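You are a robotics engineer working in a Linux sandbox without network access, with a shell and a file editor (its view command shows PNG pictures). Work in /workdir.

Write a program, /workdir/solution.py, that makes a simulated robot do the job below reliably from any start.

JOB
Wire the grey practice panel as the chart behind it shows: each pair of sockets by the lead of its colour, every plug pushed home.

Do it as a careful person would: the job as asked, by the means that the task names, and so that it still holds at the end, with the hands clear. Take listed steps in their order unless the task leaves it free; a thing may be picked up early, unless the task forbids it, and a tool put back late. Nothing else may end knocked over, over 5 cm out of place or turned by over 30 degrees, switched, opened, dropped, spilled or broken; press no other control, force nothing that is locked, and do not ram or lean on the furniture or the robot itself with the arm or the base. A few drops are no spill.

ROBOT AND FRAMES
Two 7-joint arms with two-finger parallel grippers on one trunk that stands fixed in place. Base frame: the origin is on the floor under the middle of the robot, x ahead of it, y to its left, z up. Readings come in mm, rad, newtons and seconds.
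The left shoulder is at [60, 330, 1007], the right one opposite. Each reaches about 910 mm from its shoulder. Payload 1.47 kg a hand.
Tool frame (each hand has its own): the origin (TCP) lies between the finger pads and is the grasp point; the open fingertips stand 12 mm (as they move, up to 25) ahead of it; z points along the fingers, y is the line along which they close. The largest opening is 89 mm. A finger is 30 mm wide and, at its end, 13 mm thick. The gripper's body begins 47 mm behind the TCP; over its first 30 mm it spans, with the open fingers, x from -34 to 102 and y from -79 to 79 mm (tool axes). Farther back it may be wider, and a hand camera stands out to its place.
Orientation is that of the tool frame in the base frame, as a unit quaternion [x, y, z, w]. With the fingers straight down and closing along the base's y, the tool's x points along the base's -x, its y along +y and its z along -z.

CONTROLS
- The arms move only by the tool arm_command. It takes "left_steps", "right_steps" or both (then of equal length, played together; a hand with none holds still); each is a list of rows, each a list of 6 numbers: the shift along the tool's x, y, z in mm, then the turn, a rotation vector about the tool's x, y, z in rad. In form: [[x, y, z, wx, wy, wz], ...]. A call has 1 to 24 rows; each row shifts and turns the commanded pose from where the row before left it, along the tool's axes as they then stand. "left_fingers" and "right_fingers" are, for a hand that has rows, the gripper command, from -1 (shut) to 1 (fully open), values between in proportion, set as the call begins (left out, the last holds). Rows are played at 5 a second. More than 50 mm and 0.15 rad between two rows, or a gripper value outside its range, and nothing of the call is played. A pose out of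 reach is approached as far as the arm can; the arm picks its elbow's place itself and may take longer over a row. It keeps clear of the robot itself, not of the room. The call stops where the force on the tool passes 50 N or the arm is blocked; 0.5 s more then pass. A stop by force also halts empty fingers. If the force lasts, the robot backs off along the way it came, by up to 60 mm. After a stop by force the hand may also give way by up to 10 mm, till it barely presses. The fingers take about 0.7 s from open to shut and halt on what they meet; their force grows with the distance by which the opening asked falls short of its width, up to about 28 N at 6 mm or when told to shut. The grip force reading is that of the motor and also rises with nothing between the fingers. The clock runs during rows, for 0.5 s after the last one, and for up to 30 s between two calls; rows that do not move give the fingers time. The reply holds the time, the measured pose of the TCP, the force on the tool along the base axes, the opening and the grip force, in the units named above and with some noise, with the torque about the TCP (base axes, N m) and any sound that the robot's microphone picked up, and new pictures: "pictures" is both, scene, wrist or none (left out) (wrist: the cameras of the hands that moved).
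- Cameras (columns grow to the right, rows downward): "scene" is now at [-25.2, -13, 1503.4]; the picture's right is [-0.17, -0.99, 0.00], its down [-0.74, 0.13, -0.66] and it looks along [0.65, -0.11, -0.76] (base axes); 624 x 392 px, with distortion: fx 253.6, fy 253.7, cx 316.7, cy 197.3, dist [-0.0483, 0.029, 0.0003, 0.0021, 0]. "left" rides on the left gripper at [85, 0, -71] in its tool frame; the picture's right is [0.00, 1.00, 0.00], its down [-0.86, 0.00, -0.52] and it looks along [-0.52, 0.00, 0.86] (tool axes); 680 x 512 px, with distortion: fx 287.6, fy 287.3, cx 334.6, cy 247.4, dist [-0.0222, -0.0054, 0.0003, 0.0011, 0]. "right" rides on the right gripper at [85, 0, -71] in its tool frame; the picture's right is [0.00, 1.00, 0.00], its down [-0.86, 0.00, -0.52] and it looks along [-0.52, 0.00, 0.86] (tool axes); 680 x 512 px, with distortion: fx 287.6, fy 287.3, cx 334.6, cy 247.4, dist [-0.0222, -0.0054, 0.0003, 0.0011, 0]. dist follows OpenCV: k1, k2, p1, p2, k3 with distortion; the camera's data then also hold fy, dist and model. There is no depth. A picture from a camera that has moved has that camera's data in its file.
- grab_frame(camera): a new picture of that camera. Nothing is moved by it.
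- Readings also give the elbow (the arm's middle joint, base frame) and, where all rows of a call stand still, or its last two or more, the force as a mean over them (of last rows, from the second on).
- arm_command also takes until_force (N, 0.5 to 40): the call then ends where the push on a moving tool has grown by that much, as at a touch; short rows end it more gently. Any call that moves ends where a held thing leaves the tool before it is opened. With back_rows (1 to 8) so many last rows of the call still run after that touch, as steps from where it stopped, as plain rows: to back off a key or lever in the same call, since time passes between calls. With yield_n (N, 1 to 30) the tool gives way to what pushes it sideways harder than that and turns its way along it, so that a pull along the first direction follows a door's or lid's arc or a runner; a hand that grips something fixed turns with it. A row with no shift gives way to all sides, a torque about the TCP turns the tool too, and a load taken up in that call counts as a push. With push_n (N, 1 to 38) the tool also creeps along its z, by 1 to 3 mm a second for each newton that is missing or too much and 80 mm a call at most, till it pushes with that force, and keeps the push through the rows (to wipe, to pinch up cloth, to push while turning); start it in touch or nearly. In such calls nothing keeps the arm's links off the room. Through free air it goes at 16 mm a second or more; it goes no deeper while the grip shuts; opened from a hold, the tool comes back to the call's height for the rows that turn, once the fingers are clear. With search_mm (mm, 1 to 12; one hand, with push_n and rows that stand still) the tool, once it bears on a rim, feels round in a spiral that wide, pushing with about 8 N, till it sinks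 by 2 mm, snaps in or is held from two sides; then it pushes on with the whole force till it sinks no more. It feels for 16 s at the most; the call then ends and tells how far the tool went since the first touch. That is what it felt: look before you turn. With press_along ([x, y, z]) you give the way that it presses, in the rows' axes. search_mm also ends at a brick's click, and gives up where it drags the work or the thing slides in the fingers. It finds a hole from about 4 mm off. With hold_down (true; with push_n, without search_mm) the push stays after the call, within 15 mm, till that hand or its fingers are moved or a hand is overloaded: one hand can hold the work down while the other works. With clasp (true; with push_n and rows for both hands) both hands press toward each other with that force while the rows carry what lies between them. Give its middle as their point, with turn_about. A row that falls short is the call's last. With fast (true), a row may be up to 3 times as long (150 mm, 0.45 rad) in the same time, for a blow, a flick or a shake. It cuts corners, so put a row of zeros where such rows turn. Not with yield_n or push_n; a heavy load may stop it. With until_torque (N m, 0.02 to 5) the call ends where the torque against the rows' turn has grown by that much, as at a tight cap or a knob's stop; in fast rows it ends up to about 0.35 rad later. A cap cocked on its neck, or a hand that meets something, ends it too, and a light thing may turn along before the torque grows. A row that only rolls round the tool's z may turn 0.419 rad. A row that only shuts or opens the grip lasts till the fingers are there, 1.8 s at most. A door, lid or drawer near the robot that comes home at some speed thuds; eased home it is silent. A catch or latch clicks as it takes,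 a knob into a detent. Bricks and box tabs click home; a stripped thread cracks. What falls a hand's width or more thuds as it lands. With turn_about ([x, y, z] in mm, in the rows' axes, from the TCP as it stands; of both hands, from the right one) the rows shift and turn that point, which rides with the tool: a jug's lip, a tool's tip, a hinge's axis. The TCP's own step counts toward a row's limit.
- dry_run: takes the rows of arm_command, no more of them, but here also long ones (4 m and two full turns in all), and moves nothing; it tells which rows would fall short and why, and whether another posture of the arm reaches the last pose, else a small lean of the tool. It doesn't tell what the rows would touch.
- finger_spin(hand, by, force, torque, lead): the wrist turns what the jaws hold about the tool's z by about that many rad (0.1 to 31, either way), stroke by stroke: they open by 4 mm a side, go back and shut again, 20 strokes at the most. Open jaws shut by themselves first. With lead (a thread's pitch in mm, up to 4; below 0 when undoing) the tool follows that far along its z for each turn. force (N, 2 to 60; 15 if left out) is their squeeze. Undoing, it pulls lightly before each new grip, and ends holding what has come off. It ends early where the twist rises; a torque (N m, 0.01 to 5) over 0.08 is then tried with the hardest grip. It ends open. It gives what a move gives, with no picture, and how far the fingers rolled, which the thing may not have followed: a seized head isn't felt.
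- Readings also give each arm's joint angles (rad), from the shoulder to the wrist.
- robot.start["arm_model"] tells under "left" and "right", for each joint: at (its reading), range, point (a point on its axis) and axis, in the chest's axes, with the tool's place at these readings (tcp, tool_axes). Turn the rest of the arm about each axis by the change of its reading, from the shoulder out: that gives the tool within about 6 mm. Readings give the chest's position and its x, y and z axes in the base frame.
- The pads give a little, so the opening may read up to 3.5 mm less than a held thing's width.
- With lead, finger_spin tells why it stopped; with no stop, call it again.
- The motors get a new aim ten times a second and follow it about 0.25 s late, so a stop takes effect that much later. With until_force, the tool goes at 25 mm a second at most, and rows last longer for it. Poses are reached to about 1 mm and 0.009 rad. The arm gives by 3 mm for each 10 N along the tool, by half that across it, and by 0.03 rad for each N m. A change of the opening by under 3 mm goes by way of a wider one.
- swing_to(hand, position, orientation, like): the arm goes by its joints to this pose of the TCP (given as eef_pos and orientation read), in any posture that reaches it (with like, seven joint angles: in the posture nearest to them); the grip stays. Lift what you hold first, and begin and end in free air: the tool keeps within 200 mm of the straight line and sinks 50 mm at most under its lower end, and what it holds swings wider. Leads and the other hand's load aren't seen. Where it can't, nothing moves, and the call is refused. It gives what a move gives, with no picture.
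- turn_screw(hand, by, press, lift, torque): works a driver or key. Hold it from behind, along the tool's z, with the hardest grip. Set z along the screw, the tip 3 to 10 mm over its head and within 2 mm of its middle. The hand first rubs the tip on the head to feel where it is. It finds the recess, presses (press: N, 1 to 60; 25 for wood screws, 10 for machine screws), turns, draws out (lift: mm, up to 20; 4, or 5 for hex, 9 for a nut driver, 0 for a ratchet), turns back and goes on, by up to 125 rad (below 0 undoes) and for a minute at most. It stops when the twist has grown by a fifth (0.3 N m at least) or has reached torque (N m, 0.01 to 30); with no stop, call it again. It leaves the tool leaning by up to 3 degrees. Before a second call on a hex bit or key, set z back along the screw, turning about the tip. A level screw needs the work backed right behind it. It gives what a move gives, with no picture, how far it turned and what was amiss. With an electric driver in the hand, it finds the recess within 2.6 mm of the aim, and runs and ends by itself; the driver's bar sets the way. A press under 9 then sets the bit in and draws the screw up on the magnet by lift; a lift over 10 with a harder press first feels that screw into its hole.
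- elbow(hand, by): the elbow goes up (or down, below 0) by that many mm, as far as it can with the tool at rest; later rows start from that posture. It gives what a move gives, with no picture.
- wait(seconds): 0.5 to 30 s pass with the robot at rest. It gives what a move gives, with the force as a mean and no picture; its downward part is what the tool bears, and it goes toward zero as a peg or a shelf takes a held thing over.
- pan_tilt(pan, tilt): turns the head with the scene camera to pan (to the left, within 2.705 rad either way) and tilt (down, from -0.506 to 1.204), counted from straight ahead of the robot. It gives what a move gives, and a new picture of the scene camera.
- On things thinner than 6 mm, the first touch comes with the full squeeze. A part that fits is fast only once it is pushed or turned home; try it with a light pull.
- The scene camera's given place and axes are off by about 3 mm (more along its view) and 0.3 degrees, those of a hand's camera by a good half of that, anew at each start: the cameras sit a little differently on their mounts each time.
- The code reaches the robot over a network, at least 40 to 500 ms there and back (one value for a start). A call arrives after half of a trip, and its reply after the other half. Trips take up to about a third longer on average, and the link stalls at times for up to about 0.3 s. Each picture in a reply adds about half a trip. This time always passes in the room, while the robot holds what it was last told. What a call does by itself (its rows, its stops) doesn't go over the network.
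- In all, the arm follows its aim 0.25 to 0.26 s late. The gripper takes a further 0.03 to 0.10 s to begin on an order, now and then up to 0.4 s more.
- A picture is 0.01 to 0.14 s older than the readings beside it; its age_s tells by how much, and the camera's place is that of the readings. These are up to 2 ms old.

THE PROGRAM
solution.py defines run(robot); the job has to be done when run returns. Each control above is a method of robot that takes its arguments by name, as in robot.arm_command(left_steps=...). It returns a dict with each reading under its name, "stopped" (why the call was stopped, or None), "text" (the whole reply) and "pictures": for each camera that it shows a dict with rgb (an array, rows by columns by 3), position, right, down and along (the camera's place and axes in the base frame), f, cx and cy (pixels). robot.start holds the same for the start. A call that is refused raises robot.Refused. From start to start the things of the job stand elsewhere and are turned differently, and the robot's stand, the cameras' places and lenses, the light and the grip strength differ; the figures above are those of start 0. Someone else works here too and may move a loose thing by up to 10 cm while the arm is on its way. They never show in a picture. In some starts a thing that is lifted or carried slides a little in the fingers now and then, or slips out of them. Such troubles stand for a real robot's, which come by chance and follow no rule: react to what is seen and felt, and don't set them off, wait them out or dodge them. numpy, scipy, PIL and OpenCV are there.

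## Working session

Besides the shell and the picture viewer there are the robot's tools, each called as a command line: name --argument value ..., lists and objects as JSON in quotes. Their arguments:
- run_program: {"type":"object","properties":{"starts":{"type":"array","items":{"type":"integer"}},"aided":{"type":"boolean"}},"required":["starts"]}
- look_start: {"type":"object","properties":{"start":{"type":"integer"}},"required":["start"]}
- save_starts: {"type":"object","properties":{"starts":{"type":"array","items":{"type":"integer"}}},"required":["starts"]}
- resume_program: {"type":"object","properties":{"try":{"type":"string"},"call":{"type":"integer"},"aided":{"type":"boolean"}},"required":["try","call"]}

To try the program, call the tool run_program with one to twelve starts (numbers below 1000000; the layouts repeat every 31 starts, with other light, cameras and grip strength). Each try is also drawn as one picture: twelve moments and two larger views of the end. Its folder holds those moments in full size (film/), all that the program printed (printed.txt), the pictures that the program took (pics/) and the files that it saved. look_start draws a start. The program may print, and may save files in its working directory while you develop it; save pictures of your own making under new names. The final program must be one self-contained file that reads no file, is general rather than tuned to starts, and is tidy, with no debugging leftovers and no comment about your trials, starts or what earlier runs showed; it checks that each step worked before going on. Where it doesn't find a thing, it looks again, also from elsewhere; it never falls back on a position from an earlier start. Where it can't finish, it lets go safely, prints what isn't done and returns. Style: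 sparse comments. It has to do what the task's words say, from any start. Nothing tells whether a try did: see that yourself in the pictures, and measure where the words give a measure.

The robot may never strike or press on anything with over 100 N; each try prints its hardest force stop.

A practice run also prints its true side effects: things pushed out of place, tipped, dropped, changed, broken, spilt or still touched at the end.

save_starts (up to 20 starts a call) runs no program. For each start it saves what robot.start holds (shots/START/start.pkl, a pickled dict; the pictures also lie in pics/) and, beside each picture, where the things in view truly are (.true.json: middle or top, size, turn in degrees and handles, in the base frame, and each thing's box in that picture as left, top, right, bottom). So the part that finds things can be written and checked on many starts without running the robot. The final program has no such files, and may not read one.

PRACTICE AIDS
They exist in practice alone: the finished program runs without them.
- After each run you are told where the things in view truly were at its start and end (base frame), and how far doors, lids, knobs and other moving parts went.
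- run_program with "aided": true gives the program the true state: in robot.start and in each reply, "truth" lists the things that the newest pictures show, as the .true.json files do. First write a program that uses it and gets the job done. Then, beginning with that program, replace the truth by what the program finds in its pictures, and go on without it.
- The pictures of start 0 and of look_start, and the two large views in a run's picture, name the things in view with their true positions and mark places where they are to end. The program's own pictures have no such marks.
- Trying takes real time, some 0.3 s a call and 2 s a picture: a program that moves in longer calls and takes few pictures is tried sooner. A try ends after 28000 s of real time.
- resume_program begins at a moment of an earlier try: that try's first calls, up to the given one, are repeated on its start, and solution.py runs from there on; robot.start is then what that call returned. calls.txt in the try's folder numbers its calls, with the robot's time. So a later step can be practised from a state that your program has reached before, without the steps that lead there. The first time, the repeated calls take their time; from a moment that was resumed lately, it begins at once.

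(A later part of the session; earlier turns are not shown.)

```bash
cd /workdir && cat p3_plan.py
```

```text
HOME = 13.                  # a plug's middle stands so far before the face when it is home
BACK, REACH = 8.5, 19.5     # the TCP's place behind and above a held plug's middle
TIP, PAD_HALF, PAD = 25., 15., 7.
CARRY = TABLE + 118
FLIGHT = TABLE + 372        # a lead held this high by one plug hangs clear of the table
HANG = 58.                  # its other plug then hangs so far behind the TCP


class Bench:
    """The work place: the table before the panel as first seen, between its tapes."""

    def __init__(self, panel, tapes):
        self.front, self.tapes, self.margin = panel, tapes, 15.

    def beyond(self, points):
        sides = [(points - point) @ normal for point, normal in self.tapes]
        return np.max(sides + [np.abs(self.front.local(points)[..., 1]) - 400], 0)


class Scene:
    """What a set of views shows of the leads."""

    def __init__(self, views, panel, bench, wiring, snapped):
        self.views, self.panel, self.bench, self.wiring = views, panel, bench, wiring
        self.seated, self.loose, self.leads = {}, {}, {}
        for k, sockets in wiring.items():
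            self.leads[k], radii = trace_lead(views, panel, k, self.possible)
            found = {socket: self.plug_in(socket, k, socket in snapped) for socket in sockets}
            found = {socket: plug for socket, plug in found.items() if plug}
            self.seated.update(found)
            self.loose[k] = find_plugs(views, panel, k, self.leads[k], radii, list(found.values()))
        self.plugs = [*self.seated.values(), *itertools.chain(*self.loose.values())]

    def possible(self, points):
        x, y, z = np.moveaxis(self.panel.local(points), -1, 0)
        ceiling = np.where(np.abs(y) < HALF_WIDTH + 25, np.clip(125 + .45 * x, 40, 150), 35)
        return (z < ceiling) & (x > -340) & (x < DEPTH + 40) & (self.bench.beyond(points) < self.bench.margin)

    def plug_in(self, socket, k, expected):
        """The plug of this colour in a socket, if there is one."""
        ahead = self.panel.axes[0]
        centres = self.panel.socket(socket) - np.outer(HOME + np.arange(-2, 15), ahead)
        scores = outline_score(self.views, k, centres, np.tile(ahead, (len(centres), 1)), slack=5)
        plug = Plug(k, centres[scores.argmax()], ahead).refitted(self.views, (.05, .7, .7, .7, .7))
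        if plug.score > .4 and np.abs(self.panel.axes @ (plug.centre - centres[0]))[1:].max() < 4:
            return plug
        plug, shown = Plug(k, centres[2], ahead), []
        for view in self.views:
            pixel = view.pixel(view.project(plug.at(np.linspace(REAR, FRONT - 4, 8)))[0])
            shown += list((view.label[pixel] == k)[~view.field(k)[1][pixel]])
        return plug if expected and (len(shown) < 5 or np.mean(shown) > .6) else None

    def gap(self, socket):
        return (self.panel.socket(socket) - self.seated[socket].centre) @ self.panel.axes[0] - HOME

    def excess(self):
        """How far each seated plug stands out beyond the usual, where its front can be seen."""
        bands = {}
        for socket, plug in self.seated.items():
            found = [dark_band(view, self.panel, socket, plug.colour, aside)
                     for view in self.views for aside in (-2.5, 0, 2.5)]
            found = [band for band in found if band is not None]
            if len(found) > 1:
                bands[socket] = np.median(found)
        usual = np.clip(np.median([1.1, *bands.values()]), .4, 1.5)
        return {socket: band - usual for socket, band in bands.items()}

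    def across(self, point):
        return self.panel.local(point)[1]

    def course(self, plugs):
        return np.concatenate([half_course(self.leads[plug.colour], plug)[::way] for plug, way in zip(plugs, (1, -1))])

    def snags(self, plug):
        """How badly each other loose lead would be caught up if a lead were lifted by this plug."""
        own = self.course(sorted(self.loose[plug.colour], key=lambda end: end is not plug))
        snags = dict.fromkeys(self.loose, 0.)
        for k, plugs in self.loose.items():
            if plugs and k != plug.colour:
                below = [sum(largest_piece(view, k, place, 7) - largest_piece(view, plug.colour, place, 7)
                             for view in self.views) > 0 for place in crossings(own, self.course(plugs))]

                # Passing under a lead and then over it hooks it; the other way round, it slips out.
                snags[k] = sum(under * (.3 if all(below[n:]) else 1.3) for n, under in enumerate(below))
        return snags

    def others(self, k):
        return np.concatenate([points for colour, points in self.leads.items() if colour != k])

    def barrels(self, but=None):
        spines = [plug.at(np.arange(REAR - 3, FRONT, 4)) for plug in self.plugs if plug is not but]
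        return np.concatenate(spines + [np.zeros((0, 3))])

    def pins(self, but=None):
        spines = [plug.at(np.arange(FRONT + 3, PIN, 2)) for plug in self.plugs if plug is not but]
        return np.concatenate(spines + [np.zeros((0, 3))])


def frame_of(pose):
    return np.array([direction(pose.yaw), direction(pose.yaw + 90), UP])


def about(pose, points):
    """The points near a pose as ahead of it, left of it, and their heights."""
    q = (points - pose.point * [1, 1, 0]) @ frame_of(pose).T
    return q[(np.abs(q[:, 0] + 30) < 140) & (np.abs(q[:, 1]) < 80)]


def crowding(points, places, half):
    """From 0 to 1, how far points reach into an upright shaft standing on each place."""
    places = np.atleast_2d(places)
    inside = (half - np.abs(points[:, :2] - places[:, None, :2])).min(-1, initial=99)
    reach = np.clip(np.minimum(inside, points[:, 2] - places[:, None, 2]) / 3.5, 0, 1)
    return np.sort(np.c_[reach, np.zeros((len(places), 3))], 1)[:, -3:].mean(1)


def fouls_panel(panel, pose, shifts):
    """Whether the gripper would meet the panel or its upper plugs, at each shift from a pose."""
    axes = tool_axes(pose.yaw, pose.pitch)
    fingers = np.r_[grid((-15, 0, 15), (-17, 0, 17), [TIP]), grid((-9, 9), (-27, 27), [0])]
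    body = grid(np.linspace(-34, 102, 6), np.linspace(-58, 58, 5), [-47])
    fingers, body = ((part @ axes.T + pose.point) + shifts[:, None] for part in (fingers, body))
    x, y, z = np.moveaxis(panel.local(body), -1, 0)
    upper_plugs = (x > ROWS[1][0] - 45) & (np.abs(y) < 2 * PITCH + 10) & (z < ROWS[1][1] + 9)
    return ((fingers[..., 2] < panel.floor(fingers, 3) - .5).any(1)
            | (upper_plugs | (body[..., 2] < panel.floor(body, 3) + 2)).any(1))


class Grip:
    """Where the fingers close on a lead, and the way in and out past the other cables."""

    def __init__(self, scene, k, target, heading, tilt=0., plug=None):
        self.colour, self.target, self.plug, self.tether = k, target, plug, LENGTH
        panel, own = scene.panel, scene.leads[k]
        line = plug or Plug(k, target, direction(heading, tilt))
        own = own[line.distance(own, -45) > 9] if plug else own[np.linalg.norm(own - target, axis=1) > 24]
        soft = np.r_[scene.others(k), own, scene.pins(plug)]
        self.pose = Pose(target, heading, np.clip(tilt, -25, 25))
        half = np.array([PAD_HALF + 3, OPEN / 2 + PAD + 1.5])

        # Beside a close neighbour, the near finger keeps close to the plug.
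        beside = about(self.pose, scene.barrels(plug))
        beside = beside[(np.abs(beside[:, 0]) < half[0]) & (np.abs(beside[:, 2] - target[2]) < 12), 1]
        left, right = (np.min(side * beside, where=side * beside > 0, initial=28) for side in (1, -1))
        self.pose = self.pose.shifted(np.clip(left - right, -2.8, 2.8) * direction(heading + 90))

        # The fingertips stop just above the table, or above a cable that passes under them.
        level = max(TABLE + 4.5, target[2] - 2)
        lying = crowding(about(self.pose, soft[soft[:, 2] < level]), [0, 0, target[2] - 14], half - 1)[0] > .5
        lowest = panel.floor(target) + (1 if plug else .3)
        along = tool_axes(heading, self.pose.pitch)[:, 2]
        clearance = -TIP * along[2] + PAD_HALF * abs(np.sin(np.radians(self.pose.pitch)))
        self.pose = self.pose.shifted(-along * max(REACH + 2.8 * lying, (lowest + clearance - target[2]) / -along[2]))
        tips = self.pose.point[2] - clearance

        soft, own = about(self.pose, soft[soft[:, 2] >= level]), about(self.pose, own)
        hard = about(self.pose, scene.barrels(plug)) + [0, 0, 5]
        low, high = max(tips, TABLE + 5), max(tips, line.at([REAR, FRONT])[:, 2].max() + BARREL + 2.5)
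        entries = np.array([[0, 0, tips]])
        if plug:
            entries = np.r_[entries, grid(np.arange(-120, 50, 4), [0], [low]),
                            grid(np.arange(-60, 61, 6), np.arange(-42, 43, 6), [high])]
        shifts = np.c_[entries[:, :2], entries[:, 2] - tips] @ frame_of(self.pose)
        length = np.linalg.norm(entries[:, :2], axis=1)
        cost = crowding(soft, entries - [0, 0, 2.5], half) + 9 * fouls_panel(panel, self.pose, shifts)
        cost += .1 * (length > 0) + .003 * length + .1 * (entries[:, 0] > 0) + .1 * (entries[:, 2] > low)
        for level in np.unique(entries[:, 2]):
            cost[entries[:, 2] == level] += crowding(soft[soft[:, 2] < level + 1.5], [0, 0, tips - 2.5], half)
        swept = [entries * [share, share, 1] for share in np.linspace(0, 1, 5)]
        cost += 1.5 * np.max([crowding(hard, places, half + [2.5, 5]) for places in swept], 0)
        cost += .6 * np.max([crowding(own, places, half) for places in swept], 0)
        best = cost.argmin()
        self.cost = (cost[best] + 1.5 * crowding(hard, [0, 0, tips], half + 2.5)[0] + (.15 if plug else 1) * lying
                     + 9 * fouls_panel(panel, self.pose, np.zeros((1, 3)))[0])
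        self.entry = self.pose.shifted(shifts[best])
        self.over = self.pose.shifted(shifts[best, 2] * UP)

        # Before it is lifted, the plug is drawn back from under what hangs over its front.
        draws = np.arange(0, 45, 5.) * (plug is not None and entries[best, 0] <= 0)
        fronts = np.c_[entries[best, 0] + 26 - draws, 0 * draws + entries[best, 1], 0 * draws + target[2]]
        draw = draws[(crowding(soft, fronts, np.array([18, 11])) + .005 * draws).argmin()]
        self.exit = self.entry.shifted(UP - draw * direction(heading))

    def turn_to(self, yaw):
        self.pose.yaw = self.entry.yaw = self.over.yaw = self.exit.yaw = yaw
        return self


def grip_on(scene, plug):
    if abs(plug.tilt) < 4 and plug.centre[2] < TABLE + BARREL + 2:
        centre, tilt = np.r_[plug.centre[:2], TABLE + BARREL], 0.
    else:
        centre, tilt = plug.centre, plug.tilt
    target = centre - BACK * direction(plug.heading, tilt)
    return Grip(scene, plug.colour, target, plug.heading, tilt, plug)


def cable_grips(scene, k, plug):
    """Pinches on the cable near a loose plug or, if none is seen, far from the seated one."""
    points, grips = scene.leads[k], []
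    seated = [scene.seated[socket] for socket in scene.wiring[k] if socket in scene.seated]
    if plug:
        places = follow_cable(points, plug)
    else:
        places = [(LENGTH - way, place) for end in seated for way, place in follow_cable(points, end)]
    for way, place in places[::2]:
        near = points[np.linalg.norm(points - place, axis=1) < 13]
        if way > 150 or len(near) < 12 or any(other.distance(place) < 19 for other in seated + scene.loose[k]):
            continue
        _, spread, axes = np.linalg.svd(near - near.mean(0), full_matrices=False)
        if spread[1] < .3 * spread[0] and abs(axes[0, 2]) < .6:
            for along in (axes[0], -axes[0]):
                grips.append(Grip(scene, k, near.mean(0), float(heading_of(along))))
                grips[-1].cost += .005 * abs(way - 25)
                grips[-1].tether = LENGTH - way
    return grips


def free_spot(scene, grip, hands, socket, yaw=None):
    """Where to lay a plug down: in the clear, in the hands' reach, and within its lead's length."""
    front, k = scene.bench.front, grip.colour
    turns = np.arange(-60, 61, 30) + front.heading if yaw is None else [yaw]
    trials = grid(np.arange(-190, -70, 12.), np.arange(-300, 301, 12.), turns)
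    spots, axes = front.world(trials * [1, 1, 0]) * [1, 1, 0] + TABLE * UP, direction(trials[:, 2])
    spines = spots[:, None] + np.linspace(-30, 36, 6)[:, None] * axes[:, None]
    room = cKDTree(np.r_[scene.others(k), scene.barrels(), [UP]][:, :2]).query(spines[..., :2])[0].min(1)
    cost = 2 * np.clip(1 - room / 36, 0, 1) + 9 * (scene.bench.beyond(spines).max(1) > -20)
    cost += 9 * (scene.panel.floor(spines, 30) > TABLE).any(1) + .002 * np.abs(trials[:, 0] + 160)
    cost += .003 * np.abs(wrap(trials[:, 2] - front.heading))
    cost += .001 * np.linalg.norm(spots - scene.panel.socket(socket), axis=1)
    for hand in hands:
        cost += .05 * np.maximum(np.linalg.norm(spots[:, :2] - SHOULDERS[hand.side], axis=1) - 680, 0)
    for end in scene.wiring[k]:
        if end in scene.seated:
            span = np.linalg.norm(spots - 20 * axes - scene.seated[end].at(TAIL), axis=1)
            cost += .03 * np.maximum(span - grip.tether * 2 / 3, 0)
    cost += 9 * np.abs(hands[0].yaw_for(spots, trials[:, 2]) - trials[:, 2]) / 360 * (yaw is None)
    return Pose(spots[cost.argmin()], trials[cost.argmin(), 2])


def way_to_socket(scene, k, near, otherwise):
    """The way down to a pose before a socket: past the cables there, or in from beneath one that hugs the face."""
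    soft = about(near, scene.others(k))
    shafts = grid([0, *range(-32, -81, -8)], np.arange(-36, 37, 4.), [near.point[2] - TIP])
    beneath = shafts[:, 0] < 0
    cost = (crowding(soft, shafts, np.array([20, 17])) + 3 * crowding(soft, shafts + [28, 0, 0], np.array([16, 10]))
            + .1 * (shafts[:, 1] != 0) + np.abs(shafts) @ [.003, .006, 0] + 1.1 * beneath)
    best = np.argmin(cost + 9 * otherwise * (beneath == beneath[cost.argmin()]))
    low = near.shifted(-9 * UP * beneath[best])
    down = low.shifted(shafts[best, :2] @ frame_of(near)[:2])
    return [down.at_height(max(CARRY, near.point[2] + 22)), down, *[low] * int(beneath[best]), near]


def best_order(scene, leads):
    """The order in which the fewest leads must be drawn from under others, or from under finished loops."""
    ends, finished = {k: [] for k in leads}, [k for k in scene.wiring if k not in leads]
    spans = {k: sorted(scene.across(scene.panel.socket(socket)) for socket in sockets)
             for k, sockets in scene.wiring.items()}
    for plug in itertools.chain(*(scene.loose[k] for k in leads)):
        x, y, _ = scene.panel.local(plug.centre)
        loops = {k for k, (low, high) in spans.items() if x > -140 and low - 15 < y < high + 15}
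        ends[plug.colour].append((loops, scene.snags(plug), abs(y)))

    def cost(order):
        total = 0.
        for n, k in enumerate(order):
            costs = [.25 * len(loops & {*finished, *order[:n]}) ** 1.5 + sum(snags[later] for later in order[n + 1:])
                     - n * aside / 5000 for loops, snags, aside in ends[k]] or [-n / 15]
            total += min(costs) + .3 * max(costs)
        return total

    return min(itertools.permutations(leads), key=cost)


def flight(scene, grip, hand):
    """Cost and way of lifting a lead clear by one plug and setting its other plug down well before the panel."""
    panel, yaw = scene.panel, hand.yaw_for(grip.pose.point, grip.pose.yaw)
    lower, upper = (scene.across(panel.socket(socket)) for socket in scene.wiring[grip.colour])
    x, y, _ = panel.local(half_course(scene.leads[grip.colour], grip.plug)[-1])
    lift = Pose(panel.world([max(x, -230), y, 0]) + HANG * direction(yaw), yaw)

    backs, asides = grid([-195, -185], [*range(-195, -120, 10), *range(125, 200, 10)]).T
    spots = panel.world(np.c_[backs, lower + asides, 0 * backs])
    outward = np.outer(np.sign(asides), panel.axes[1])

    def room(points, along):
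        spines = spots[:, None] + along[:, None] * outward[:, None]
        return cKDTree(np.r_[points, [UP]][:, :2]).query(spines[..., :2])[0]

    plugs = np.reshape([plug.centre for plug in scene.plugs if plug.colour != grip.colour], (-1, 3))
    reach = np.array([hand.distance(spot) for spot in spots + 30 * outward + HANG * panel.axes[0]])
    cost = (np.clip(2 - room(plugs, np.arange(-50, 41, 10.)).min(1) / 30, 0, 2)
            + 1.5 * np.clip(1 - room(scene.others(grip.colour), np.arange(REAR, FRONT + 1, 8)) / 15, 0, 1).mean(1)
            + .3 * (asides * (upper - lower) < 0) + np.abs(np.abs(asides) - 185) / 250 + (-185 - backs) / 100
            + np.maximum(reach - 640, 0) / 20 + 9 * (scene.bench.beyond(spots + 30 * outward) > -40))
    best = cost.argmin()
    back, aside = backs[best] + HANG, asides[best] + 30 * np.sign(asides[best])
    route = [(min(back, panel.local(lift.point)[0]), y, FLIGHT), (back, lower + aside, FLIGHT),
             (back, lower + aside, FLIGHT - 35), (back - 10, lower + aside / 8, TABLE + 150)]
    route = [lift.at_height(FLIGHT), *(Pose(panel.world([x, y, z - TABLE]), panel.heading) for x, y, z in route)]
    return cost[best] / 3, [lift.at_height(TABLE + 150), *(hand.pulled_in(pose, 650) for pose in route)]
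```

```bash
cd /workdir && cat p1_vis.py
```

```text
"""Wires the practice panel as the chart behind it shows."""
import itertools

import cv2
import numpy as np
from scipy.optimize import least_squares, minimize
from scipy.spatial import cKDTree
from scipy.spatial.transform import Rotation

# Lengths are in mm and angles in degrees.
HUES = {'red': (-20, 11), 'orange': (11, 40), 'yellow': (40, 80),
        'green': (90, 170), 'blue': (195, 260)}
COLOURS = list(HUES)
UP = np.array([0., 0., 1.])

TABLE = 740.
PITCH = 66.
ROWS = ((0., 30.), (65., 96.))      # each row's set-back and socket height
STEPS = (66., 134.)
HALF_WIDTH, DEPTH = 180., 130.
DISC = 9.5
SOCKETS = [(row, col) for row in (0, 1) for col in range(5)]

BARREL, FRONT, REAR, TAIL, PIN = 6.5, 13., -19., -29., 29.      # along the plug, from its middle
SEEN_FRONT, SEEN_REAR = 19.6, -20.6                             # where a held barrel's outline ends
CABLE, LENGTH = 1.75, 285.


def unit(v):
    return v / np.maximum(np.linalg.norm(v, axis=-1, keepdims=True), 1e-9)


def direction(heading, tilt=0.):
    a, b = np.broadcast_arrays(np.radians(heading), np.radians(tilt))
    return np.stack([np.cos(a) * np.cos(b), np.sin(a) * np.cos(b), np.sin(b)], -1)


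def heading_of(v):
    return np.degrees(np.arctan2(v[..., 1], v[..., 0]))


def wrap(angle):
    return (angle + 180) % 360 - 180


def grid(*axes):
    return np.stack(np.meshgrid(*axes, indexing='ij'), -1).reshape(-1, len(axes))


def bilinear(image, uv):
    h, w = image.shape
    u, v = np.clip(uv[..., 0], 0, w - 1.001), np.clip(uv[..., 1], 0, h - 1.001)
    i, j = v.astype(int), u.astype(int)
    a, b = v - i, u - j
    return ((image[i, j] * (1 - b) + image[i, j + 1] * b) * (1 - a)
            + (image[i + 1, j] * (1 - b) + image[i + 1, j + 1] * b) * a)


def grown(mask, radius):
    shape = cv2.getStructuringElement(cv2.MORPH_ELLIPSE, (2 * radius + 1,) * 2)
    return cv2.dilate(mask.astype(np.uint8), shape) > 0


def depth_inside(mask):
    return cv2.distanceTransform(mask.astype(np.uint8), cv2.DIST_L2, cv2.DIST_MASK_PRECISE)


class View:
    """A hand camera's picture, with its pixels sorted by lead colour."""

    def __init__(self, picture, tcp, axes, opening, mount=np.zeros(6)):
        self.given = (np.array(picture['position'], float),
                      np.array([picture['right'], picture['down'], picture['along']], float))
        self.focal = np.array([picture['f'], picture.get('fy', picture['f'])])
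        self.middle = np.array([picture['cx'], picture['cy']])
        self.dist = np.array(picture.get('dist', np.zeros(5)), float)
        self.tcp, self.tool = tcp, axes
        self.origin, self.axes = self.mounted(mount)
        rgb = np.asarray(picture['rgb'], np.float32)
        self.hidden = self.gripper_mask(rgb.shape[:2], opening)
        self.sort_colours(rgb)
        self.fields = {}

    def mounted(self, mount):
        """The camera's place and axes, given its mount's shift and turn in the tool frame."""
        turn = Rotation.from_rotvec(self.tool @ mount[3:], degrees=True).as_matrix()
        return self.given[0] + self.tool @ mount[:3], self.given[1] @ turn.T

    def gripper_mask(self, shape, opening):
        pad = grid((-15, 15), (0, 7), (-20, 25))
        finger = grid((-7, 7), (2, 14), (-20, 7))
        links = np.r_[grid((-8, 8), (4, 19), (-14, -12)), grid((-8, 8), (0, 32), (-40, -36))]
        mask = np.zeros(shape, np.uint8)
        for part, side in itertools.product((pad, finger, links), (-1, 1)):
            corners = ((part + [0, opening / 2, 0]) * [1, side, 1]) @ self.tool.T + self.tcp
            hull = cv2.convexHull(self.project(corners)[0].round().astype(np.int32))
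            cv2.fillConvexPoly(mask, hull, 1)
        mask[int(self.middle[1] + .7 * self.focal[1]):] = 1
        mask[[0, -1]] = mask[:, [0, -1]] = 1
        return grown(mask, 3)

    def sort_colours(self, rgb):
        lit = rgb[~self.hidden & (rgb.min(2) > 25) & (rgb.max(2) < 245)]
        rgb = cv2.GaussianBlur(rgb, (0, 0), .6) / np.median(lit / lit[:, 1:2], 0)
        hue, sat, value = cv2.split(cv2.cvtColor(rgb, cv2.COLOR_RGB2HSV))
        hue = np.where(hue > 330, hue - 360, hue)
        chroma = sat * value
        self.rgb, self.grey = rgb, rgb.mean(2)
        self.label = np.full(hue.shape, -1, np.int8)
        for k, (low, high) in enumerate(HUES.values()):
            own = (hue >= low) & (hue < high) & (sat > .22) & (chroma > 9)
            peak = cv2.dilate(np.where(own, sat, 0), np.ones((5, 5), np.uint8))
            own &= (peak > (.33 if COLOURS[k] == 'green' else .45)) & (sat > .55 * peak)
            _, blobs, stats, _ = cv2.connectedComponentsWithStats(own.astype(np.uint8))
            self.label[own & (stats[blobs, cv2.CC_STAT_AREA] >= 12)] = k
        self.coloured = grown(self.label >= 0, 1)
        shade = np.log(self.grey + 10)
        self.detail = np.clip(shade - cv2.GaussianBlur(shade, (0, 0), 2.5), -.15, .15)
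        self.detail[grown(self.coloured | self.hidden, 2)] = 0

    def project(self, points):
        q = (points - self.origin) @ self.axes.T
        depth = np.maximum(q[..., 2], 1.)
        x, y = np.clip(q[..., 0] / depth, -1.6, 1.6), np.clip(q[..., 1] / depth, -1.6, 1.6)
        k1, k2, p1, p2, k3 = self.dist
        r = x * x + y * y
        bent = np.stack([x * k + 2 * p1 * x * y + p2 * (r + 2 * x * x),
                         y * k + p1 * (r + 2 * y * y) + 2 * p2 * x * y], -1)
        return bent * self.focal + self.middle, depth

    def rays(self, uv):
        lens = np.diag([*self.focal, 1.])
        lens[:2, 2] = self.middle
        if not len(uv):
            return np.zeros((0, 3))
        flat = cv2.undistortPoints(np.array(uv, float).reshape(-1, 1, 2), lens, self.dist)
        return unit(np.c_[flat.reshape(-1, 2), np.ones(len(flat))] @ self.axes)

    def on_table(self, mask):
        """The pixels of a mask, and where their sight lines meet the table."""
        pixels = np.nonzero(mask)
        rays = self.rays(np.c_[pixels[1], pixels[0]])
        return pixels, self.origin + rays * (TABLE - self.origin[2]) / np.minimum(rays[:, 2:], -1e-3)

    def hide_tapes(self, tapes):
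        yellowish = np.isin(self.label, [COLOURS.index('yellow'), COLOURS.index('orange')])
        (rows, cols), spots = self.on_table(yellowish)
        for point, normal in tapes:
            on_tape = np.abs((spots - point) @ normal) < 7.5
            self.hidden[rows[on_tape], cols[on_tape]] = True
            self.label[rows[on_tape], cols[on_tape]] = -1

    def pixel(self, uv):
        h, w = self.label.shape
        return (np.clip(uv[..., 1] + .5, 0, h - 1).astype(int),
                np.clip(uv[..., 0] + .5, 0, w - 1).astype(int))

    def colours(self, points):
        uv = self.project(points)[0]
        return np.stack([bilinear(self.rgb[..., channel], uv) for channel in range(3)], -1)

    def field(self, k):
        """Signed distance to a colour's outline (inside positive), and where it cannot be told."""
        if k not in self.fields:
            own = self.label == k
            signed = np.where(own, depth_inside(own) - .5, .5 - depth_inside(~own))
            unsure = self.hidden | grown((self.label >= 0) & ~own, 1)
            self.fields[k] = signed, unsure
        return self.fields[k]


class Panel:
    """The panel's pose; its own axes run into the sockets, to the left and up from its front foot."""

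    def __init__(self, x, y, z, heading):
        self.origin = np.array([x, y, z], float)
        self.heading = heading
        self.axes = np.array([direction(heading), direction(heading + 90), UP])

    def world(self, points):
        return np.asarray(points, float) @ self.axes + self.origin

    def local(self, points):
        return (points - self.origin) @ self.axes.T

    def socket(self, socket):
        row, col = socket
        return self.world([ROWS[row][0], PITCH * (2 - col), ROWS[row][1]])

    def floor(self, points, margin=0.):
        """Height of the table or the panel under the points."""
        q = self.local(points)
        over = (np.abs(q[..., 1]) < HALF_WIDTH + margin) & (q[..., 0] < DEPTH + margin)
        height = np.where(q[..., 0] > ROWS[1][0] - margin, STEPS[1],
                          np.where(q[..., 0] > -margin, STEPS[0], 0))
        return TABLE + height * over


def disc_contrast(view, centres, heading):
    """How much each place looks like a dark socket on a light face."""
    angle = np.radians(np.arange(0, 360, 30))[:, None]
    ring = np.cos(angle) * direction(heading + 90) + np.sin(angle) * UP
    shades, known = [], True
    for radius in (DISC - 2.2, DISC + 3):
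        pixel = view.pixel(view.project(centres[:, None] + radius * ring)[0])
        shades.append(view.grey[pixel])
        known = known & ~view.hidden[pixel] & ~view.coloured[pixel]
    contrast = (shades[1] - shades[0]) / (shades[1] + shades[0] + 8)
    return np.where(known, np.clip(contrast, -.3, .3) - .12, 0).sum(1) / (12 * .18)


def search_panel(views, xs, ys, headings):
    """The best of all poses on a grid, by the sockets that they would explain."""
    step = xs[1] - xs[0]
    pad = int(2.4 * PITCH / step)
    wide_x = xs[0] + step * np.arange(-pad, len(xs) + pad)
    wide_y = ys[0] + step * np.arange(-pad, len(ys) + pad)
    maps = []
    for _, height in ROWS:
        centres = grid(wide_x, wide_y, [TABLE + height])
        score = sum(np.maximum(disc_contrast(view, centres, np.mean(headings)), 0) for view in views)
        maps.append(score.reshape(len(wide_x), len(wide_y)) / len(views))
    best = (0, None)
    for heading in headings:
        total = 0
        for socket in SOCKETS:
            x, y, _ = Panel(xs[0], ys[0], 0, heading).socket(socket)
            i, j = round((x - wide_x[0]) / step), round((y - wide_y[0]) / step)
            total = total + maps[socket[0]][i:i + len(xs), j:j + len(ys)]
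        i, j = np.unravel_index(total.argmax(), total.shape)
        if total[i, j] > best[0]:
            best = (total[i, j], Panel(xs[i], ys[j], TABLE, heading))
    return best


def socket_rims(view, panel):
    """Sight lines to the sockets' rims, in camera axes, and the rims' middles in panel axes."""
    radii = np.linspace(DISC - 2.6, DISC + 3.4, 13)
    angle = np.radians(np.arange(0, 360, 15))[:, None]
    spokes = np.c_[0 * angle, np.cos(angle), np.sin(angle)]
    seats = panel.local(np.array([panel.socket(socket) for socket in SOCKETS]))
    uv = view.project(panel.world(seats[:, None, None] + spokes[:, None] * radii[:, None]))[0]
    shade = bilinear(view.grey, uv)
    dark, light = shade[..., :2].min(-1), shade[..., -2:].mean(-1)
    good = ~(view.hidden | view.coloured)[view.pixel(uv)].any(-1) & (light > 1.5 * dark + 4)
    share = np.clip((light[..., None] - shade) / np.maximum(light - dark, 1)[..., None], 0, 1)
    edge = radii[0] - .25 + .5 * share.sum(-1)
    rims = panel.world(seats[:, None] + spokes * edge[..., None])[good]
    return (rims - view.origin) @ view.axes.T, seats[np.nonzero(good)[0]]


def rim_misfit(origin, axes, panel, lines, seats, radius):
    eye = panel.local(origin) - seats
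    ray = lines @ axes @ panel.axes.T
    return np.linalg.norm(eye - ray * (eye[:, :1] / ray[:, :1]), axis=1) - radius


def fit_panel(views, panel, lift=4.):
    """Refines a pose on the sockets' rims; also tells how many rim points agree with it."""
    prior = pose = np.r_[panel.origin[:2], TABLE, panel.heading, DISC]
    for _ in range(3):
        rims = [socket_rims(view, Panel(*pose[:4])) for view in views]

        def misfit(p):
            return np.concatenate([rim_misfit(view.origin, view.axes, Panel(*p[:4]), *rim, p[4])
                                   for view, rim in zip(views, rims)]
                                  + [(p - prior) * [.1, .1, lift, .2, 2]])

        fit = least_squares(misfit, pose, loss='soft_l1', f_scale=.4)
        pose = fit.x
    return Panel(*pose[:4]), int((np.abs(fit.fun[:-5]) < 1).sum())


def fit_mount(views, panel):
    """How a camera really sits on its hand, from views of the panel at different hand turns."""
    rims = [socket_rims(view, fit_panel([view], panel, lift=.3)[0]) for view in views]

    def misfit(p):
        trial = Panel(*p[:2], TABLE, p[2])
        return np.concatenate([rim_misfit(*view.mounted(p[4:]), trial, *rim, p[3])
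                               for view, rim in zip(views, rims)] + [p[4:7] / 1.5, p[7:] / .15])

    start = np.r_[panel.origin[:2], panel.heading, DISC, np.zeros(6)]
    fit = least_squares(misfit, least_squares(misfit, start).x, loss='soft_l1', f_scale=.4)
    return fit.x[4:], Panel(*fit.x[:2], TABLE, fit.x[2]), float(np.median(np.abs(fit.fun)))


class Markings:
    """The print and the edges on the panel's tops, by which it is followed when plugs hide its sockets."""
    STEP = 1.5

    def __init__(self, views, panel):
        self.pattern = self.shown(views, panel, self.places(0))
        strong = np.abs(self.pattern) > np.quantile(np.abs(self.pattern), .8)
        self.spots, self.shades = self.places(0)[strong], self.pattern[strong]

    def places(self, margin):
        xs = self.STEP * np.arange(-3 - margin, 40 + margin)
        ys = self.STEP * np.arange(-117 - margin, 118 + margin)
        return np.stack([grid(back + xs, ys, [height]).reshape(len(xs), len(ys), 3)
                         for (back, _), height in zip(ROWS, STEPS)], 2)

    @staticmethod
    def shown(views, panel, places):
        points = panel.world(places)
        return np.mean([bilinear(view.detail, view.project(points)[0]) for view in views], 0).astype(np.float32)

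    def likeness(self, views, panel):
        shades = self.shown(views, panel, self.spots)
        return float(unit(shades) @ unit(self.shades * (shades != 0)))

    def follow(self, views, panel):
        def moved(p):
            return Panel(*panel.world([p[0], p[1], 0]), panel.heading + p[2] / 2)

        fit = minimize(lambda p: -self.likeness(views, moved(p)), np.zeros(3), method='Nelder-Mead',
                       options={'initial_simplex': np.r_[np.zeros((1, 3)), np.eye(3)], 'xatol': .1})
        return -fit.fun, moved(fit.x)

    def search(self, views, panel, margin=100):
        found, places = [], self.places(margin)
        for turn in np.arange(-39, 40, 1.5):
            turned = Panel(*panel.origin, panel.heading + turn)
            match = cv2.matchTemplate(self.shown(views, turned, places), self.pattern, cv2.TM_CCORR)
            shift = self.STEP * (np.array(np.unravel_index(match.argmax(), match.shape)) - margin)
            found.append((match.max(), Panel(*turned.world([*shift, 0]), turned.heading)))
        return self.follow(views, max(found, key=lambda match: match[0])[1])


def read_chart(view):
    """Each colour's lower and upper socket, from the chart's two rows of five dots."""
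    dots, colours = [], []
    for k in range(len(COLOURS)):
        inside = depth_inside((view.label == k) & ~view.hidden)
        cores = (inside >= 2.2) & (inside > .75 * cv2.dilate(inside, np.ones((9, 9), np.uint8)))
< truncated lines 337-357 >
...er]).index(k)))
                    for k in range(len(COLOURS))}
    return None


def find_tapes(views, panel):
    """The yellow lines on the table left and right of the panel, each as a point and its outward normal."""
    spots = np.concatenate([view.on_table(view.label == COLOURS.index('yellow'))[1] for view in views])
    local, tapes = panel.local(spots), []
    for side in (-1, 1):
        near = (np.abs(local[:, 1] - side * 330) < 170) & (np.abs(local[:, 0] + 50) < 220)
        best = (70, None)
        for heading in np.arange(-8, 8.1, .4):
            normal = direction(heading + 90)
            cells = np.unique(np.c_[spots[near] @ normal // 4, local[near, 0] // 4], axis=0)
            places, counts = np.unique(cells[:, 0], return_counts=True)
            counts = np.convolve(counts, [.5, 1, .5])[1:-1] if len(counts) else counts
            if len(counts) and counts.max() > best[0]:
                across = spots[near] @ normal
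                on_line = np.abs(across - 4 * places[counts.argmax()] - 2) < 8
                best = (counts.max(), (normal * across[on_line].mean(), side * normal))
        if best[1]:
            tapes.append(best[1])
    return tapes


def outline_samples():
    """Rows of: place along the plug, across it, round its rim, past its end; distance from its outline."""
    rows = [(s, 0, 0, 0, 3) for s in (9, 0, -9, -17)] + [(-34, 0, 0, 0, CABLE), (FRONT, 0, BARREL, 6, -3)]
    rows += [(REAR, side * 7.5, -2, -5, -3) for side in (-1, 1)]
    for off in (-1.2, 1.2):
        for side in (-1, 1):
            rows += [(s, side * (BARREL + off), 0, 0, -off) for s in (11, 4, -3, -10, -17)]
            rows.append((-27, side * (3 + off), 0, 0, -off))
        rows += [(FRONT, b, np.sqrt(BARREL ** 2 - b ** 2), off, -off) for b in (-3.5, 0, 3.5)]
    return np.array(rows, float).T


OUTLINE = outline_samples()


def outline_misfit(view, k, centre, axis, count=None):
    """Misfit of plugs' outlines to a colour's outline, and which of the samples can be judged."""
    along, across, rim, past, expected = OUTLINE[:, :count]
    sight = unit(centre - view.origin)
    side = unit(np.cross(axis, sight))
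    ahead = np.cross(sight, side)
    facing = np.abs((axis * sight).sum(-1, keepdims=True))
    length = np.sqrt(1 - np.minimum(facing ** 2, 1))
    round_rim = np.cross(axis, side)
    round_rim = round_rim * np.sign((round_rim * ahead).sum(-1, keepdims=True))
    basis = np.stack([axis, side, round_rim, ahead], -2)
    uv, depth = view.project(centre[..., None, :] + OUTLINE[:4, :count].T @ basis)

    # Seen from its end, the barrel covers some of what is behind it.
    cap = facing * np.sqrt(np.maximum(BARREL ** 2 - across ** 2, 0))
    covered = np.minimum(BARREL - np.abs(across), (along - REAR) * length + rim * facing + past + cap)
    expected = np.where(along <= REAR, np.clip(covered, expected, 3), expected)

    signed, unsure = view.field(k)
    distance = np.clip((bilinear(signed, uv) - .1) * depth / view.focal[0], -3, 3)
    return (distance - expected) * np.minimum(280 / depth, 1), ~unsure[view.pixel(uv)]


def outline_score(views, k, centre, axis, count=None, slack=2.5):
    """From 1 for a plug that fits every outline down to -1; unseen parts count for little."""
    total = weight = 0
    for view in views:
        misfit, known = outline_misfit(view, k, centre, axis, count)
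        total = total + (known * (1 - 2 * np.minimum(misfit ** 2 / slack, 1))).sum(-1)
        weight = weight + (.25 + .75 * known).sum(-1)
    return total / weight


class Plug:
    def __init__(self, colour, centre, axis, score=0.):
        self.colour, self.centre, self.axis, self.score = colour, centre, axis, score
        self.heading = float(heading_of(axis))
        self.tilt = float(np.degrees(np.arcsin(axis[2])))

    def merit(self):
        return self.score - .004 * abs(self.tilt)

    def at(self, along):
        return self.centre + np.multiply.outer(along, self.axis)

    def distance(self, points, back=TAIL):
        along = np.clip((points - self.centre) @ self.axis, back, FRONT)
        return np.linalg.norm(points - self.at(along), axis=-1)

    def refitted(self, views, hold=(.05,) * 5):
        """The pose that best fits the views; hold weighs moves ahead, aside and up, then turn and tilt."""
        left = direction(self.heading + 90)
        frame = np.array([self.axis, left, np.cross(self.axis, left)])

        def pose(p):
            return self.centre + p[..., :3] @ frame, unit(self.axis + p[..., 3:] @ frame[1:] / 20)

        def misfit(p):
            parts = [np.multiply(*outline_misfit(view, self.colour, *pose(p))) for view in views]
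            return np.concatenate(parts, -1)

        p, stiffness = np.zeros(5), np.diag(np.square(hold))
        for _ in range(15):
            here, *near = misfit(p + np.r_[np.zeros((1, 5)), .3 * np.eye(5), -.3 * np.eye(5)])
            slopes = np.clip((np.array(near[:5]) - near[5:]) / .6, -2.5, 2.5)
            weighted = slopes / (1 + (here / .9) ** 2)
            step = np.linalg.solve(weighted @ slopes.T + stiffness + .2 * np.eye(5),
                                   weighted @ here + stiffness @ p)
            p = p - np.clip(step, -2, 2)
            if np.abs(step).max() < .03:
                break
        centre, axis = pose(p)
        return Plug(self.colour, centre, axis, float(outline_score(views, self.colour, centre, axis)))

    def shows_in(self, view):
        near = self.refitted([view], (.3, .3, 2, 1, 2))
        return outline_score([view], self.colour, near.centre, near.axis, slack=5) > .3


def held_plug(view, centre, axes):
    """How far a plug between the fingers has slipped ahead and aside, and how far its pin has risen."""
    along, across = np.arange(-46, 36, .25), np.arange(-10, 10.1, .25)
    rgb = view.colours(centre + grid(-along, across, [0]).reshape(len(along), -1, 3) @ axes.T)
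    core = np.ix_(np.abs(along + 8) < 8, np.abs(across) < 4)
    colour = rgb[core].mean((0, 1))
    strength = rgb @ unit(colour - colour.mean()) / (rgb.mean(-1) + 6)
    inside = np.clip(4 * strength / max(np.median(strength[core]), .3) - 1.5, 0, 1)
    widths = .25 * inside.sum(1)
    barrel = np.median(widths[core[0]])
    if not 10 < barrel < 17:
        return None
    front = along[(widths < 6) & (along > -8)].min(initial=99)
    rear = along[(widths < barrel - 3) & (along < -8)].max(initial=-99)
    nose = inside[np.abs(along - front + 8) < 4].sum(0)

    # The camera looks at it from behind, so a plug that points up looks longer.
    longer = front - rear - (SEEN_FRONT - SEEN_REAR)
    if not -5.5 < rear - SEEN_REAR < 8 or abs(longer) > 7:
        return None
    return rear - SEEN_REAR, nose @ across / nose.sum(), 1.5 * (longer - np.clip(longer, -.4, .4))


def dark_band(view, panel, socket, k, aside):
    """How much wider the dark band between a plug's front and its socket's rim looks than it should."""
    ahead, middle = panel.axes[0], panel.socket(socket)
    sight = unit(middle - view.origin)
    side = unit(np.cross(ahead, sight))
    top = np.cross(side, ahead) * -np.sign(np.cross(side, ahead) @ sight)
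    barrel, disc = np.sqrt(np.square([BARREL, DISC]) - aside ** 2)
    due = (disc - barrel) * (sight @ ahead) / -(sight @ top)
    along = np.arange(-10, min(due, 9) + 6, .25)
    line = middle + aside * side + barrel * top + np.outer(along, ahead)
    uv = view.project(line)[0]
    if due > 7 or view.hidden[view.pixel(uv)].any() or view.label[view.pixel(uv[0])] != k:
        return None
    rgb = view.colours(line)
    colour = rgb[:12].mean(0)
    tint = colour - colour.mean()
    plug = rgb @ tint / (tint @ tint)
    rest = rgb - np.outer(plug, colour)
    face = rest.mean(1) / max(rest[-6:].mean(), 1) * (plug < .7)
    if plug[-8:].max() > .2 or rest.std(1).max() > .25 * tint.std():
        return None
    return float(.25 * (1 - np.clip(2 * plug - .5, 0, 1) - np.clip(2.5 * face - 1, 0, 1)).sum() - due)


def follow_cable(points, plug):
    """Places along the cable that leaves a plug, each with the way to it."""
    here, onward, way, places = plug.at(TAIL), -plug.axis, 0., []
    while way < LENGTH:
        ahead = (points - here) @ onward
        aside = np.linalg.norm((points - here - np.outer(ahead, onward)) * [1, 1, .7], axis=1)
        cost = np.where((ahead > 6) & (ahead < 50) & (aside < 4 + .5 * ahead), ahead + 3 * aside, np.inf)
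        if not np.isfinite(cost).any():
            break
        step = points[np.linalg.norm(points - points[cost.argmin()], axis=1) < 4].mean(0) - here
        here, onward, way = here + step, unit(unit(step) + .3 * onward), way + np.linalg.norm(step)
        places.append((way, here))
    return places


def half_course(points, plug):
    """A lead's line from a plug to its middle; where it is lost from sight, it is taken to run straight on."""
    places = [(0, plug.at(FRONT)), (0, plug.at(TAIL))]
    places += [(way, place) for way, place in follow_cable(points, plug) if way < LENGTH / 2 - 3]
    (_, before), (way, last) = places[-2:]
    middle = last + unit(last - before) * [1, 1, 0] * max(LENGTH / 2 - 15 - way, .5)
    return np.array([place for _, place in places] + [middle])


def largest_piece(view, k, place, radius):
    """The area of the largest unbroken patch of a colour about a place."""
    uv, depth = view.project(place)
    near = np.zeros(view.label.shape, np.uint8)
    cv2.circle(near, tuple(uv.round().astype(int).tolist()), round(radius * view.focal[0] / depth), 1, -1)
    stats = cv2.connectedComponentsWithStats(near * (view.label == k), connectivity=4)[2]
    return stats[1:, cv2.CC_STAT_AREA].max(initial=0)


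def crossings(course, other):
    """Where two lines cross as seen from above, in order along the first."""
    steps, other_steps = np.diff(course, axis=0), np.diff(other, axis=0)
    gaps = other[:-1] - course[:-1, None]
    turn = np.cross(steps[:, None], other_steps)[..., 2] + 1e-9
    s, t = np.cross(gaps, other_steps)[..., 2] / turn, np.cross(gaps, steps[:, None])[..., 2] / turn
    return [course[i] + s[i, j] * steps[i] for i, j in np.argwhere((s >= 0) & (s < 1) & (t >= 0) & (t < 1))]


def behind_panel(view, panel, points):
    on_the_way = points + np.array([12, 25, 45, 70, 100])[:, None, None] * unit(view.origin - points)
    return (on_the_way[..., 2] < panel.floor(on_the_way, -3)).any(0)


def ridge(view, k):
    """Pixels on the middle lines of a colour's patches, with the patches' half widths."""
    inside = cv2.GaussianBlur(np.maximum(view.field(k)[0], 0), (0, 0), .8)
    found = []
    for axis in (0, 1):
        before, after = np.roll(inside, 1, axis), np.roll(inside, -1, axis)
        bend = 2 * inside - before - after
        rows, cols = np.nonzero((inside >= before) & (inside > after) & (bend > .15)
                                & (view.label == k) & ~view.hidden)
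        uv = np.c_[cols, rows].astype(float)
        uv[:, 1 - axis] += ((after - before) / 2)[rows, cols] / bend[rows, cols]
        found.append(np.c_[uv, inside[rows, cols]][(rows + cols) % 2 == 0])
    found = np.concatenate(found)
    return found[:, :2], found[:, 2]


def trace_lead(views, panel, k, within):
    """Points on a lead's middle line that the views agree on, and its radius at each."""
    heights = np.arange(TABLE + 1, TABLE + 150, 1.)
    points, radii = [np.zeros((0, 3))], [np.zeros(0)]
    for view in views:
        uv, half = ridge(view, k)
        rays = view.rays(uv)
        rays, half = rays[rays[:, 2] < -.2], half[rays[:, 2] < -.2]
        trial = view.origin + rays[:, None] * ((heights - view.origin[2]) / rays[:, 2:])[..., None]
        radius = half[:, None] * ((trial - view.origin) @ view.axes[2]) / view.focal[0]
        allowed = (heights > panel.floor(trial)) & within(trial) & (radius < 11)
        score, matches = -.008 * (trial[..., 2] - TABLE), 0
        for other in views:
            if other is not view:
                uv, depth = other.project(trial)
                signed, unsure = other.field(k)
                inside = bilinear(signed, uv)
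                known = ~unsure[other.pixel(uv)]
                low = allowed & known & (heights < TABLE + 20) & (inside < -.5)
                known[low] = ~behind_panel(other, panel, trial[low])
                allowed &= ~known | (inside > -.8)
                matches = matches + known
                score = score + known * (1 + np.minimum(inside * depth / other.focal[0], radius + 1))
        score = np.where(allowed & (matches > 0), score, -9)
        rows = np.nonzero(score.max(1, initial=-9) > 0)[0]
        best = score[rows].argmax(1)
        points.append(trial[rows, best])
        radii.append(radius[rows, best])
    points, radii = np.concatenate(points), np.concatenate(radii)
    if len(points) < 12:
        return points[:0], radii[:0]
    apart, near = cKDTree(points).query(points, 12)
    close = (apart < 5)[..., None]
    keep = close.sum((1, 2)) >= 4
    return ((points[near] * close).sum(1) / close.sum(1))[keep], radii[keep]


def plug_near(views, panel, k, seed):
    """The plug that best explains the outlines about a point; one lying flat is the likelier."""
    views = [view for view in views if not behind_panel(view, panel, seed[None])[0]]
    if len(views) < 2:
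        return None
    turns = grid(np.arange(0, 360, 12.), [-70, -45, -25, -10, 0, 10, 25, 45, 70], np.arange(-15, 10, 4.))
    axes = direction(turns[:, 0], turns[:, 1])
    centres = seed - turns[:, 2:] * axes
    rough = outline_score(views, k, centres, axes, count=8, slack=12)
    fits = []
    for group in (turns[:, 1] == 0, turns[:, 1] != 0):
        likely = np.argsort(-rough - 9 * group)[:60]
        best = likely[outline_score(views, k, centres[likely], axes[likely], slack=8).argmax()]
        hold = (.05, .05, .05, .05, 1.5 if turns[best, 1] == 0 else .05)
        fits.append(Plug(k, centres[best], axes[best]).refitted(views, hold))
        if fits[0].score > .8:
            break
    return max(fits, key=Plug.merit)


def find_plugs(views, panel, k, points, radii, known):
    """A colour's plugs other than the known ones, tried wherever its lead is as thick as a plug."""
    rank = np.where(radii > 3.4, 9 - np.abs(radii - BARREL), 0) * (len(known) < 2)
    for plug in known:
        rank[plug.distance(points) < 9] = 0
    plugs = []
    for _ in range(8):
        if not rank.any():
            break
        seed = points[rank.argmax()]
        rank[np.linalg.norm(points - seed, axis=1) < 12] = 0
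        plug = plug_near(views, panel, k, seed)
        if plug and plug.merit() > .35 and plug.centre[2] > TABLE + 3:
            plugs.append(plug)
            if plug.merit() > .6:
                rank[plug.distance(points) < 11] = 0
    distinct = list(known)
    for plug in sorted(plugs, key=Plug.merit, reverse=True):
        if all(other.distance(plug.centre) > 9 for other in distinct):
            distinct.append(plug)
    return distinct[len(known):2]
```

```bash
cd /workdir && cat x_test2.py; cat devlib.py; cat sm.py; cat t24.py; cat bl.py; ls runs | tail -20
```

```text
def run(robot):
    job = Job(robot)
    for h in job.hands: h.park()
    for hand,p,yaw,far in ((job.hands[1],[517,-144],33,[525,100]),(job.hands[1],[420,-330],10,[525,100]),(job.hands[1],[600,-330],25,[600,40]),(job.hands[0],[470,200],-35,[525,-100]),(job.hands[0],[420,300],-15,[525,-100])):
        hand.move(Pose([*p,TABLE+250],yaw),rest=0)
        j=np.array(hand.read('joint angles')); print('at',hand.pose.point,j,hand.read('elbow'))
        like=j*[1,-1,1,1,1,1,1]-np.pi*np.sign(j)*[1,0,1,0,0,0,0]
        t=hand.readings['time_s']
        try:
            r=robot.swing_to(hand=hand.side,position=hand.read('eef_pos'),orientation=hand.read('orientation'),like=like.tolist())
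            hand.readings.update(r); print(' swung',round(r['time_s']-t,1),hand.pose.point,hand.read('joint angles'),hand.read('elbow'),r['stopped'])
        except robot.Refused as e: print(' refused',e)
        s=-hand.outward
        for q in (Pose([*p,TABLE+30],yaw),Pose([425,-200*s,FLIGHT],yaw),Pose([425,-100*s,FLIGHT],0),Pose([430,80*s,890],0),Pose([*far,900],0)):
            if q.point[2]<800: q.point[2]=830
            hand.move(q,rest=0); print('  ',round(hand.off(q)),hand.read('joint angles'),hand.read('elbow'))
        hand.park()


import pickle, time as _time
class Dev:
    def __init__(s): s.calls=[]; s.lines=[]; s.npic=0; s.keep=[]; s.t=0
    def note(s,*a):
        with np.printoptions(precision=1,suppress=True):
            s.lines.append(f'[{len(s.calls)} t{s.t:.0f} p{s.npic}] '+' '.join(f'{x:.2f}' if isinstance(x,float) else str(x) for x in a))
    def pic(s): s.npic+=1
    def store(s,kind,**k): s.keep.append((kind,len(s.calls),s.npic,k))
    def moved(s,h,goal,r,options):
        p=h.pose; extra=[l for l in r['text'].split('\n') if not l.startswith(('left','right','chest','head','time_s'))]
        s.note('  mv',h.side[0],goal.point,'%.0f'%goal.yaw,'err',p.point-goal.point,'%.1f'%(p.yaw-goal.yaw),'F',np.array(r.get(h.side+'_mean force',r[h.side+'_ft_force'])),'w',r[h.side+'_grip_width'],options or '',(r['stopped'] or '')[:70],str(extra)[:150] if extra else '')
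    def dangle(s,h,k):
        r=h.robot.pan_tilt(pan=float(np.arctan2(h.pose.point[1],h.pose.point[0]+25)),tilt=.9)
        s.note('  dangle',[(t['name'][0],(np.array(t['centre'])-h.pose.point).round().tolist(),t.get('tilt')) for t in r.get('truth') or [] if t['name']==COLOURS[k]+' plug' or ('plug' in t['name'] and t['centre'][2]>850)])
    def save(s):
        open('notes.txt','w').write('\n'.join(s.lines)+'\n'); pickle.dump((s.calls,s.keep),open('log.pkl','wb'))
dev=Dev()
class Proxy:
    def __init__(s,r): s._r=r; s.start=r.start; s.Refused=r.Refused; dev.keep.append(('start',0,0,{k:v for k,v in r.start.items() if k!='pictures'}))
    def __getattr__(s,n):
        def f(**k):
            r=getattr(s._r,n)(**k); dev.t=r.get('time_s',dev.t)
            dev.calls.append((n,k,{a:b for a,b in r.items() if a!='pictures'})); return r
        return f
_run=run
def run(robot):
    import traceback
    try: _run(Proxy(robot))
    except Exception:
        dev.note(traceback.format_exc()); print(traceback.format_exc())
    finally: dev.save()
import sys,glob,re,os,pickle,numpy as np
for d in sorted(glob.glob(f'runs/{sys.argv[1]}_*'),key=lambda d:int(d.split('start')[1])):
    if not os.path.exists(d+'/notes.txt'): print(d,'no notes'); continue
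    L=open(d+'/notes.txt').read().split('\n'); o=[]
    for l in L:
        m=re.match(r'\[(\d+) t(\d+) p(\d+)\] (.*)',l)
        if not m: continue
        b=m[4]
        if b.startswith('MOVE'):
            w=b.split(); o.append(f" {w[1][0]}{'LU'[int(w[2][1])]}{'' if w[5]=='direct' else '~'+w[6][0]}"+(f'@{m[3]}' if w[5]!='direct' else '')); p=m[3]; n=0
        elif b.startswith('FAILED'): o.append(f'!({p})')
        elif b.startswith('PUSH AGAIN'): o.append(f' PA{b[12]}{b[15]}@{m[3]}')
        elif b.startswith('  push'):
            if float(b.split()[1])>8: o.append('^')
        elif b.startswith('Traceback'): o.append(' CRASH')
        elif b.startswith('  likeness') and float(b.split()[1])<.8: o.append(f' LK{b.split()[1]}@{m[3]}')
        t=m[2]
    print(d[9:],f't{t}',''.join(o),'|',open(d+'/printed.txt').read().strip()[-60:].replace('All ten plugs are home.','OK'))
import sys,glob,pickle,re,numpy as np
from collections import Counter
for b in sys.argv[1:]:
  for d in sorted(glob.glob(f'runs/{b}_start*')):
    try: calls,keep=pickle.load(open(d+'/log.pkl','rb'))
    except Exception: continue
    c=Counter(); first={}
    mx={'left':0,'right':0}
    for i,(n,k,r) in enumerate(calls):
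        if n=='dry_run': continue
        for s in mx:
            if s+'_joint angles' in r: mx[s]=max(mx[s],abs(r[s+'_joint angles'][0]))
        for l in r['text'].split('\n'):
            if 'out of reach' in l:
                m=re.search(r'\(row \d+: ([^;(]*).*short by ([\d.]+) mm and ([\d.]+) rad',l)
                key=l[0]+' '+(m.group(1).strip() if m else l[:80])
                c[key]+=1; first.setdefault(key,(i+1,m and m.group(2),m and m.group(3)))
    print(d[5:],{k:round(v,2) for k,v in mx.items()},{k:(v,first[k]) for k,v in c.items()})
from dv import *
import sys,glob,re,numpy as np
np.set_printoptions(precision=2,suppress=True,linewidth=200)
for d in sorted(glob.glob(f'runs/{sys.argv[1]}_*')):
    c,keep=calls(d[5:]); n=0
    for i,x in enumerate(c):
        t=x[2].get('text','')
        if 'blocked' in t or 'leant' in t or 'leaning' in t:
            n+=1
            if n>2: continue
            side='left' if 'left_steps' in x[1] else 'right'
            print(d[5:],i,[l for l in t.split('\n') if 'blocked' in l or 'lean' in l]); print('   ',x[2][side+'_eef_pos'],x[2][side+'_elbow'],x[2][side+'_joint angles'])
019_start52
020_start34
020_start40
020_start53
020_start54
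020_start55
020_start56
020_start57
020_start58
020_start59
020_start61
020_start62
020_start65
021_start34
021_start40
021_start47
021_start60
021_start61
021_start65
022_start47
```

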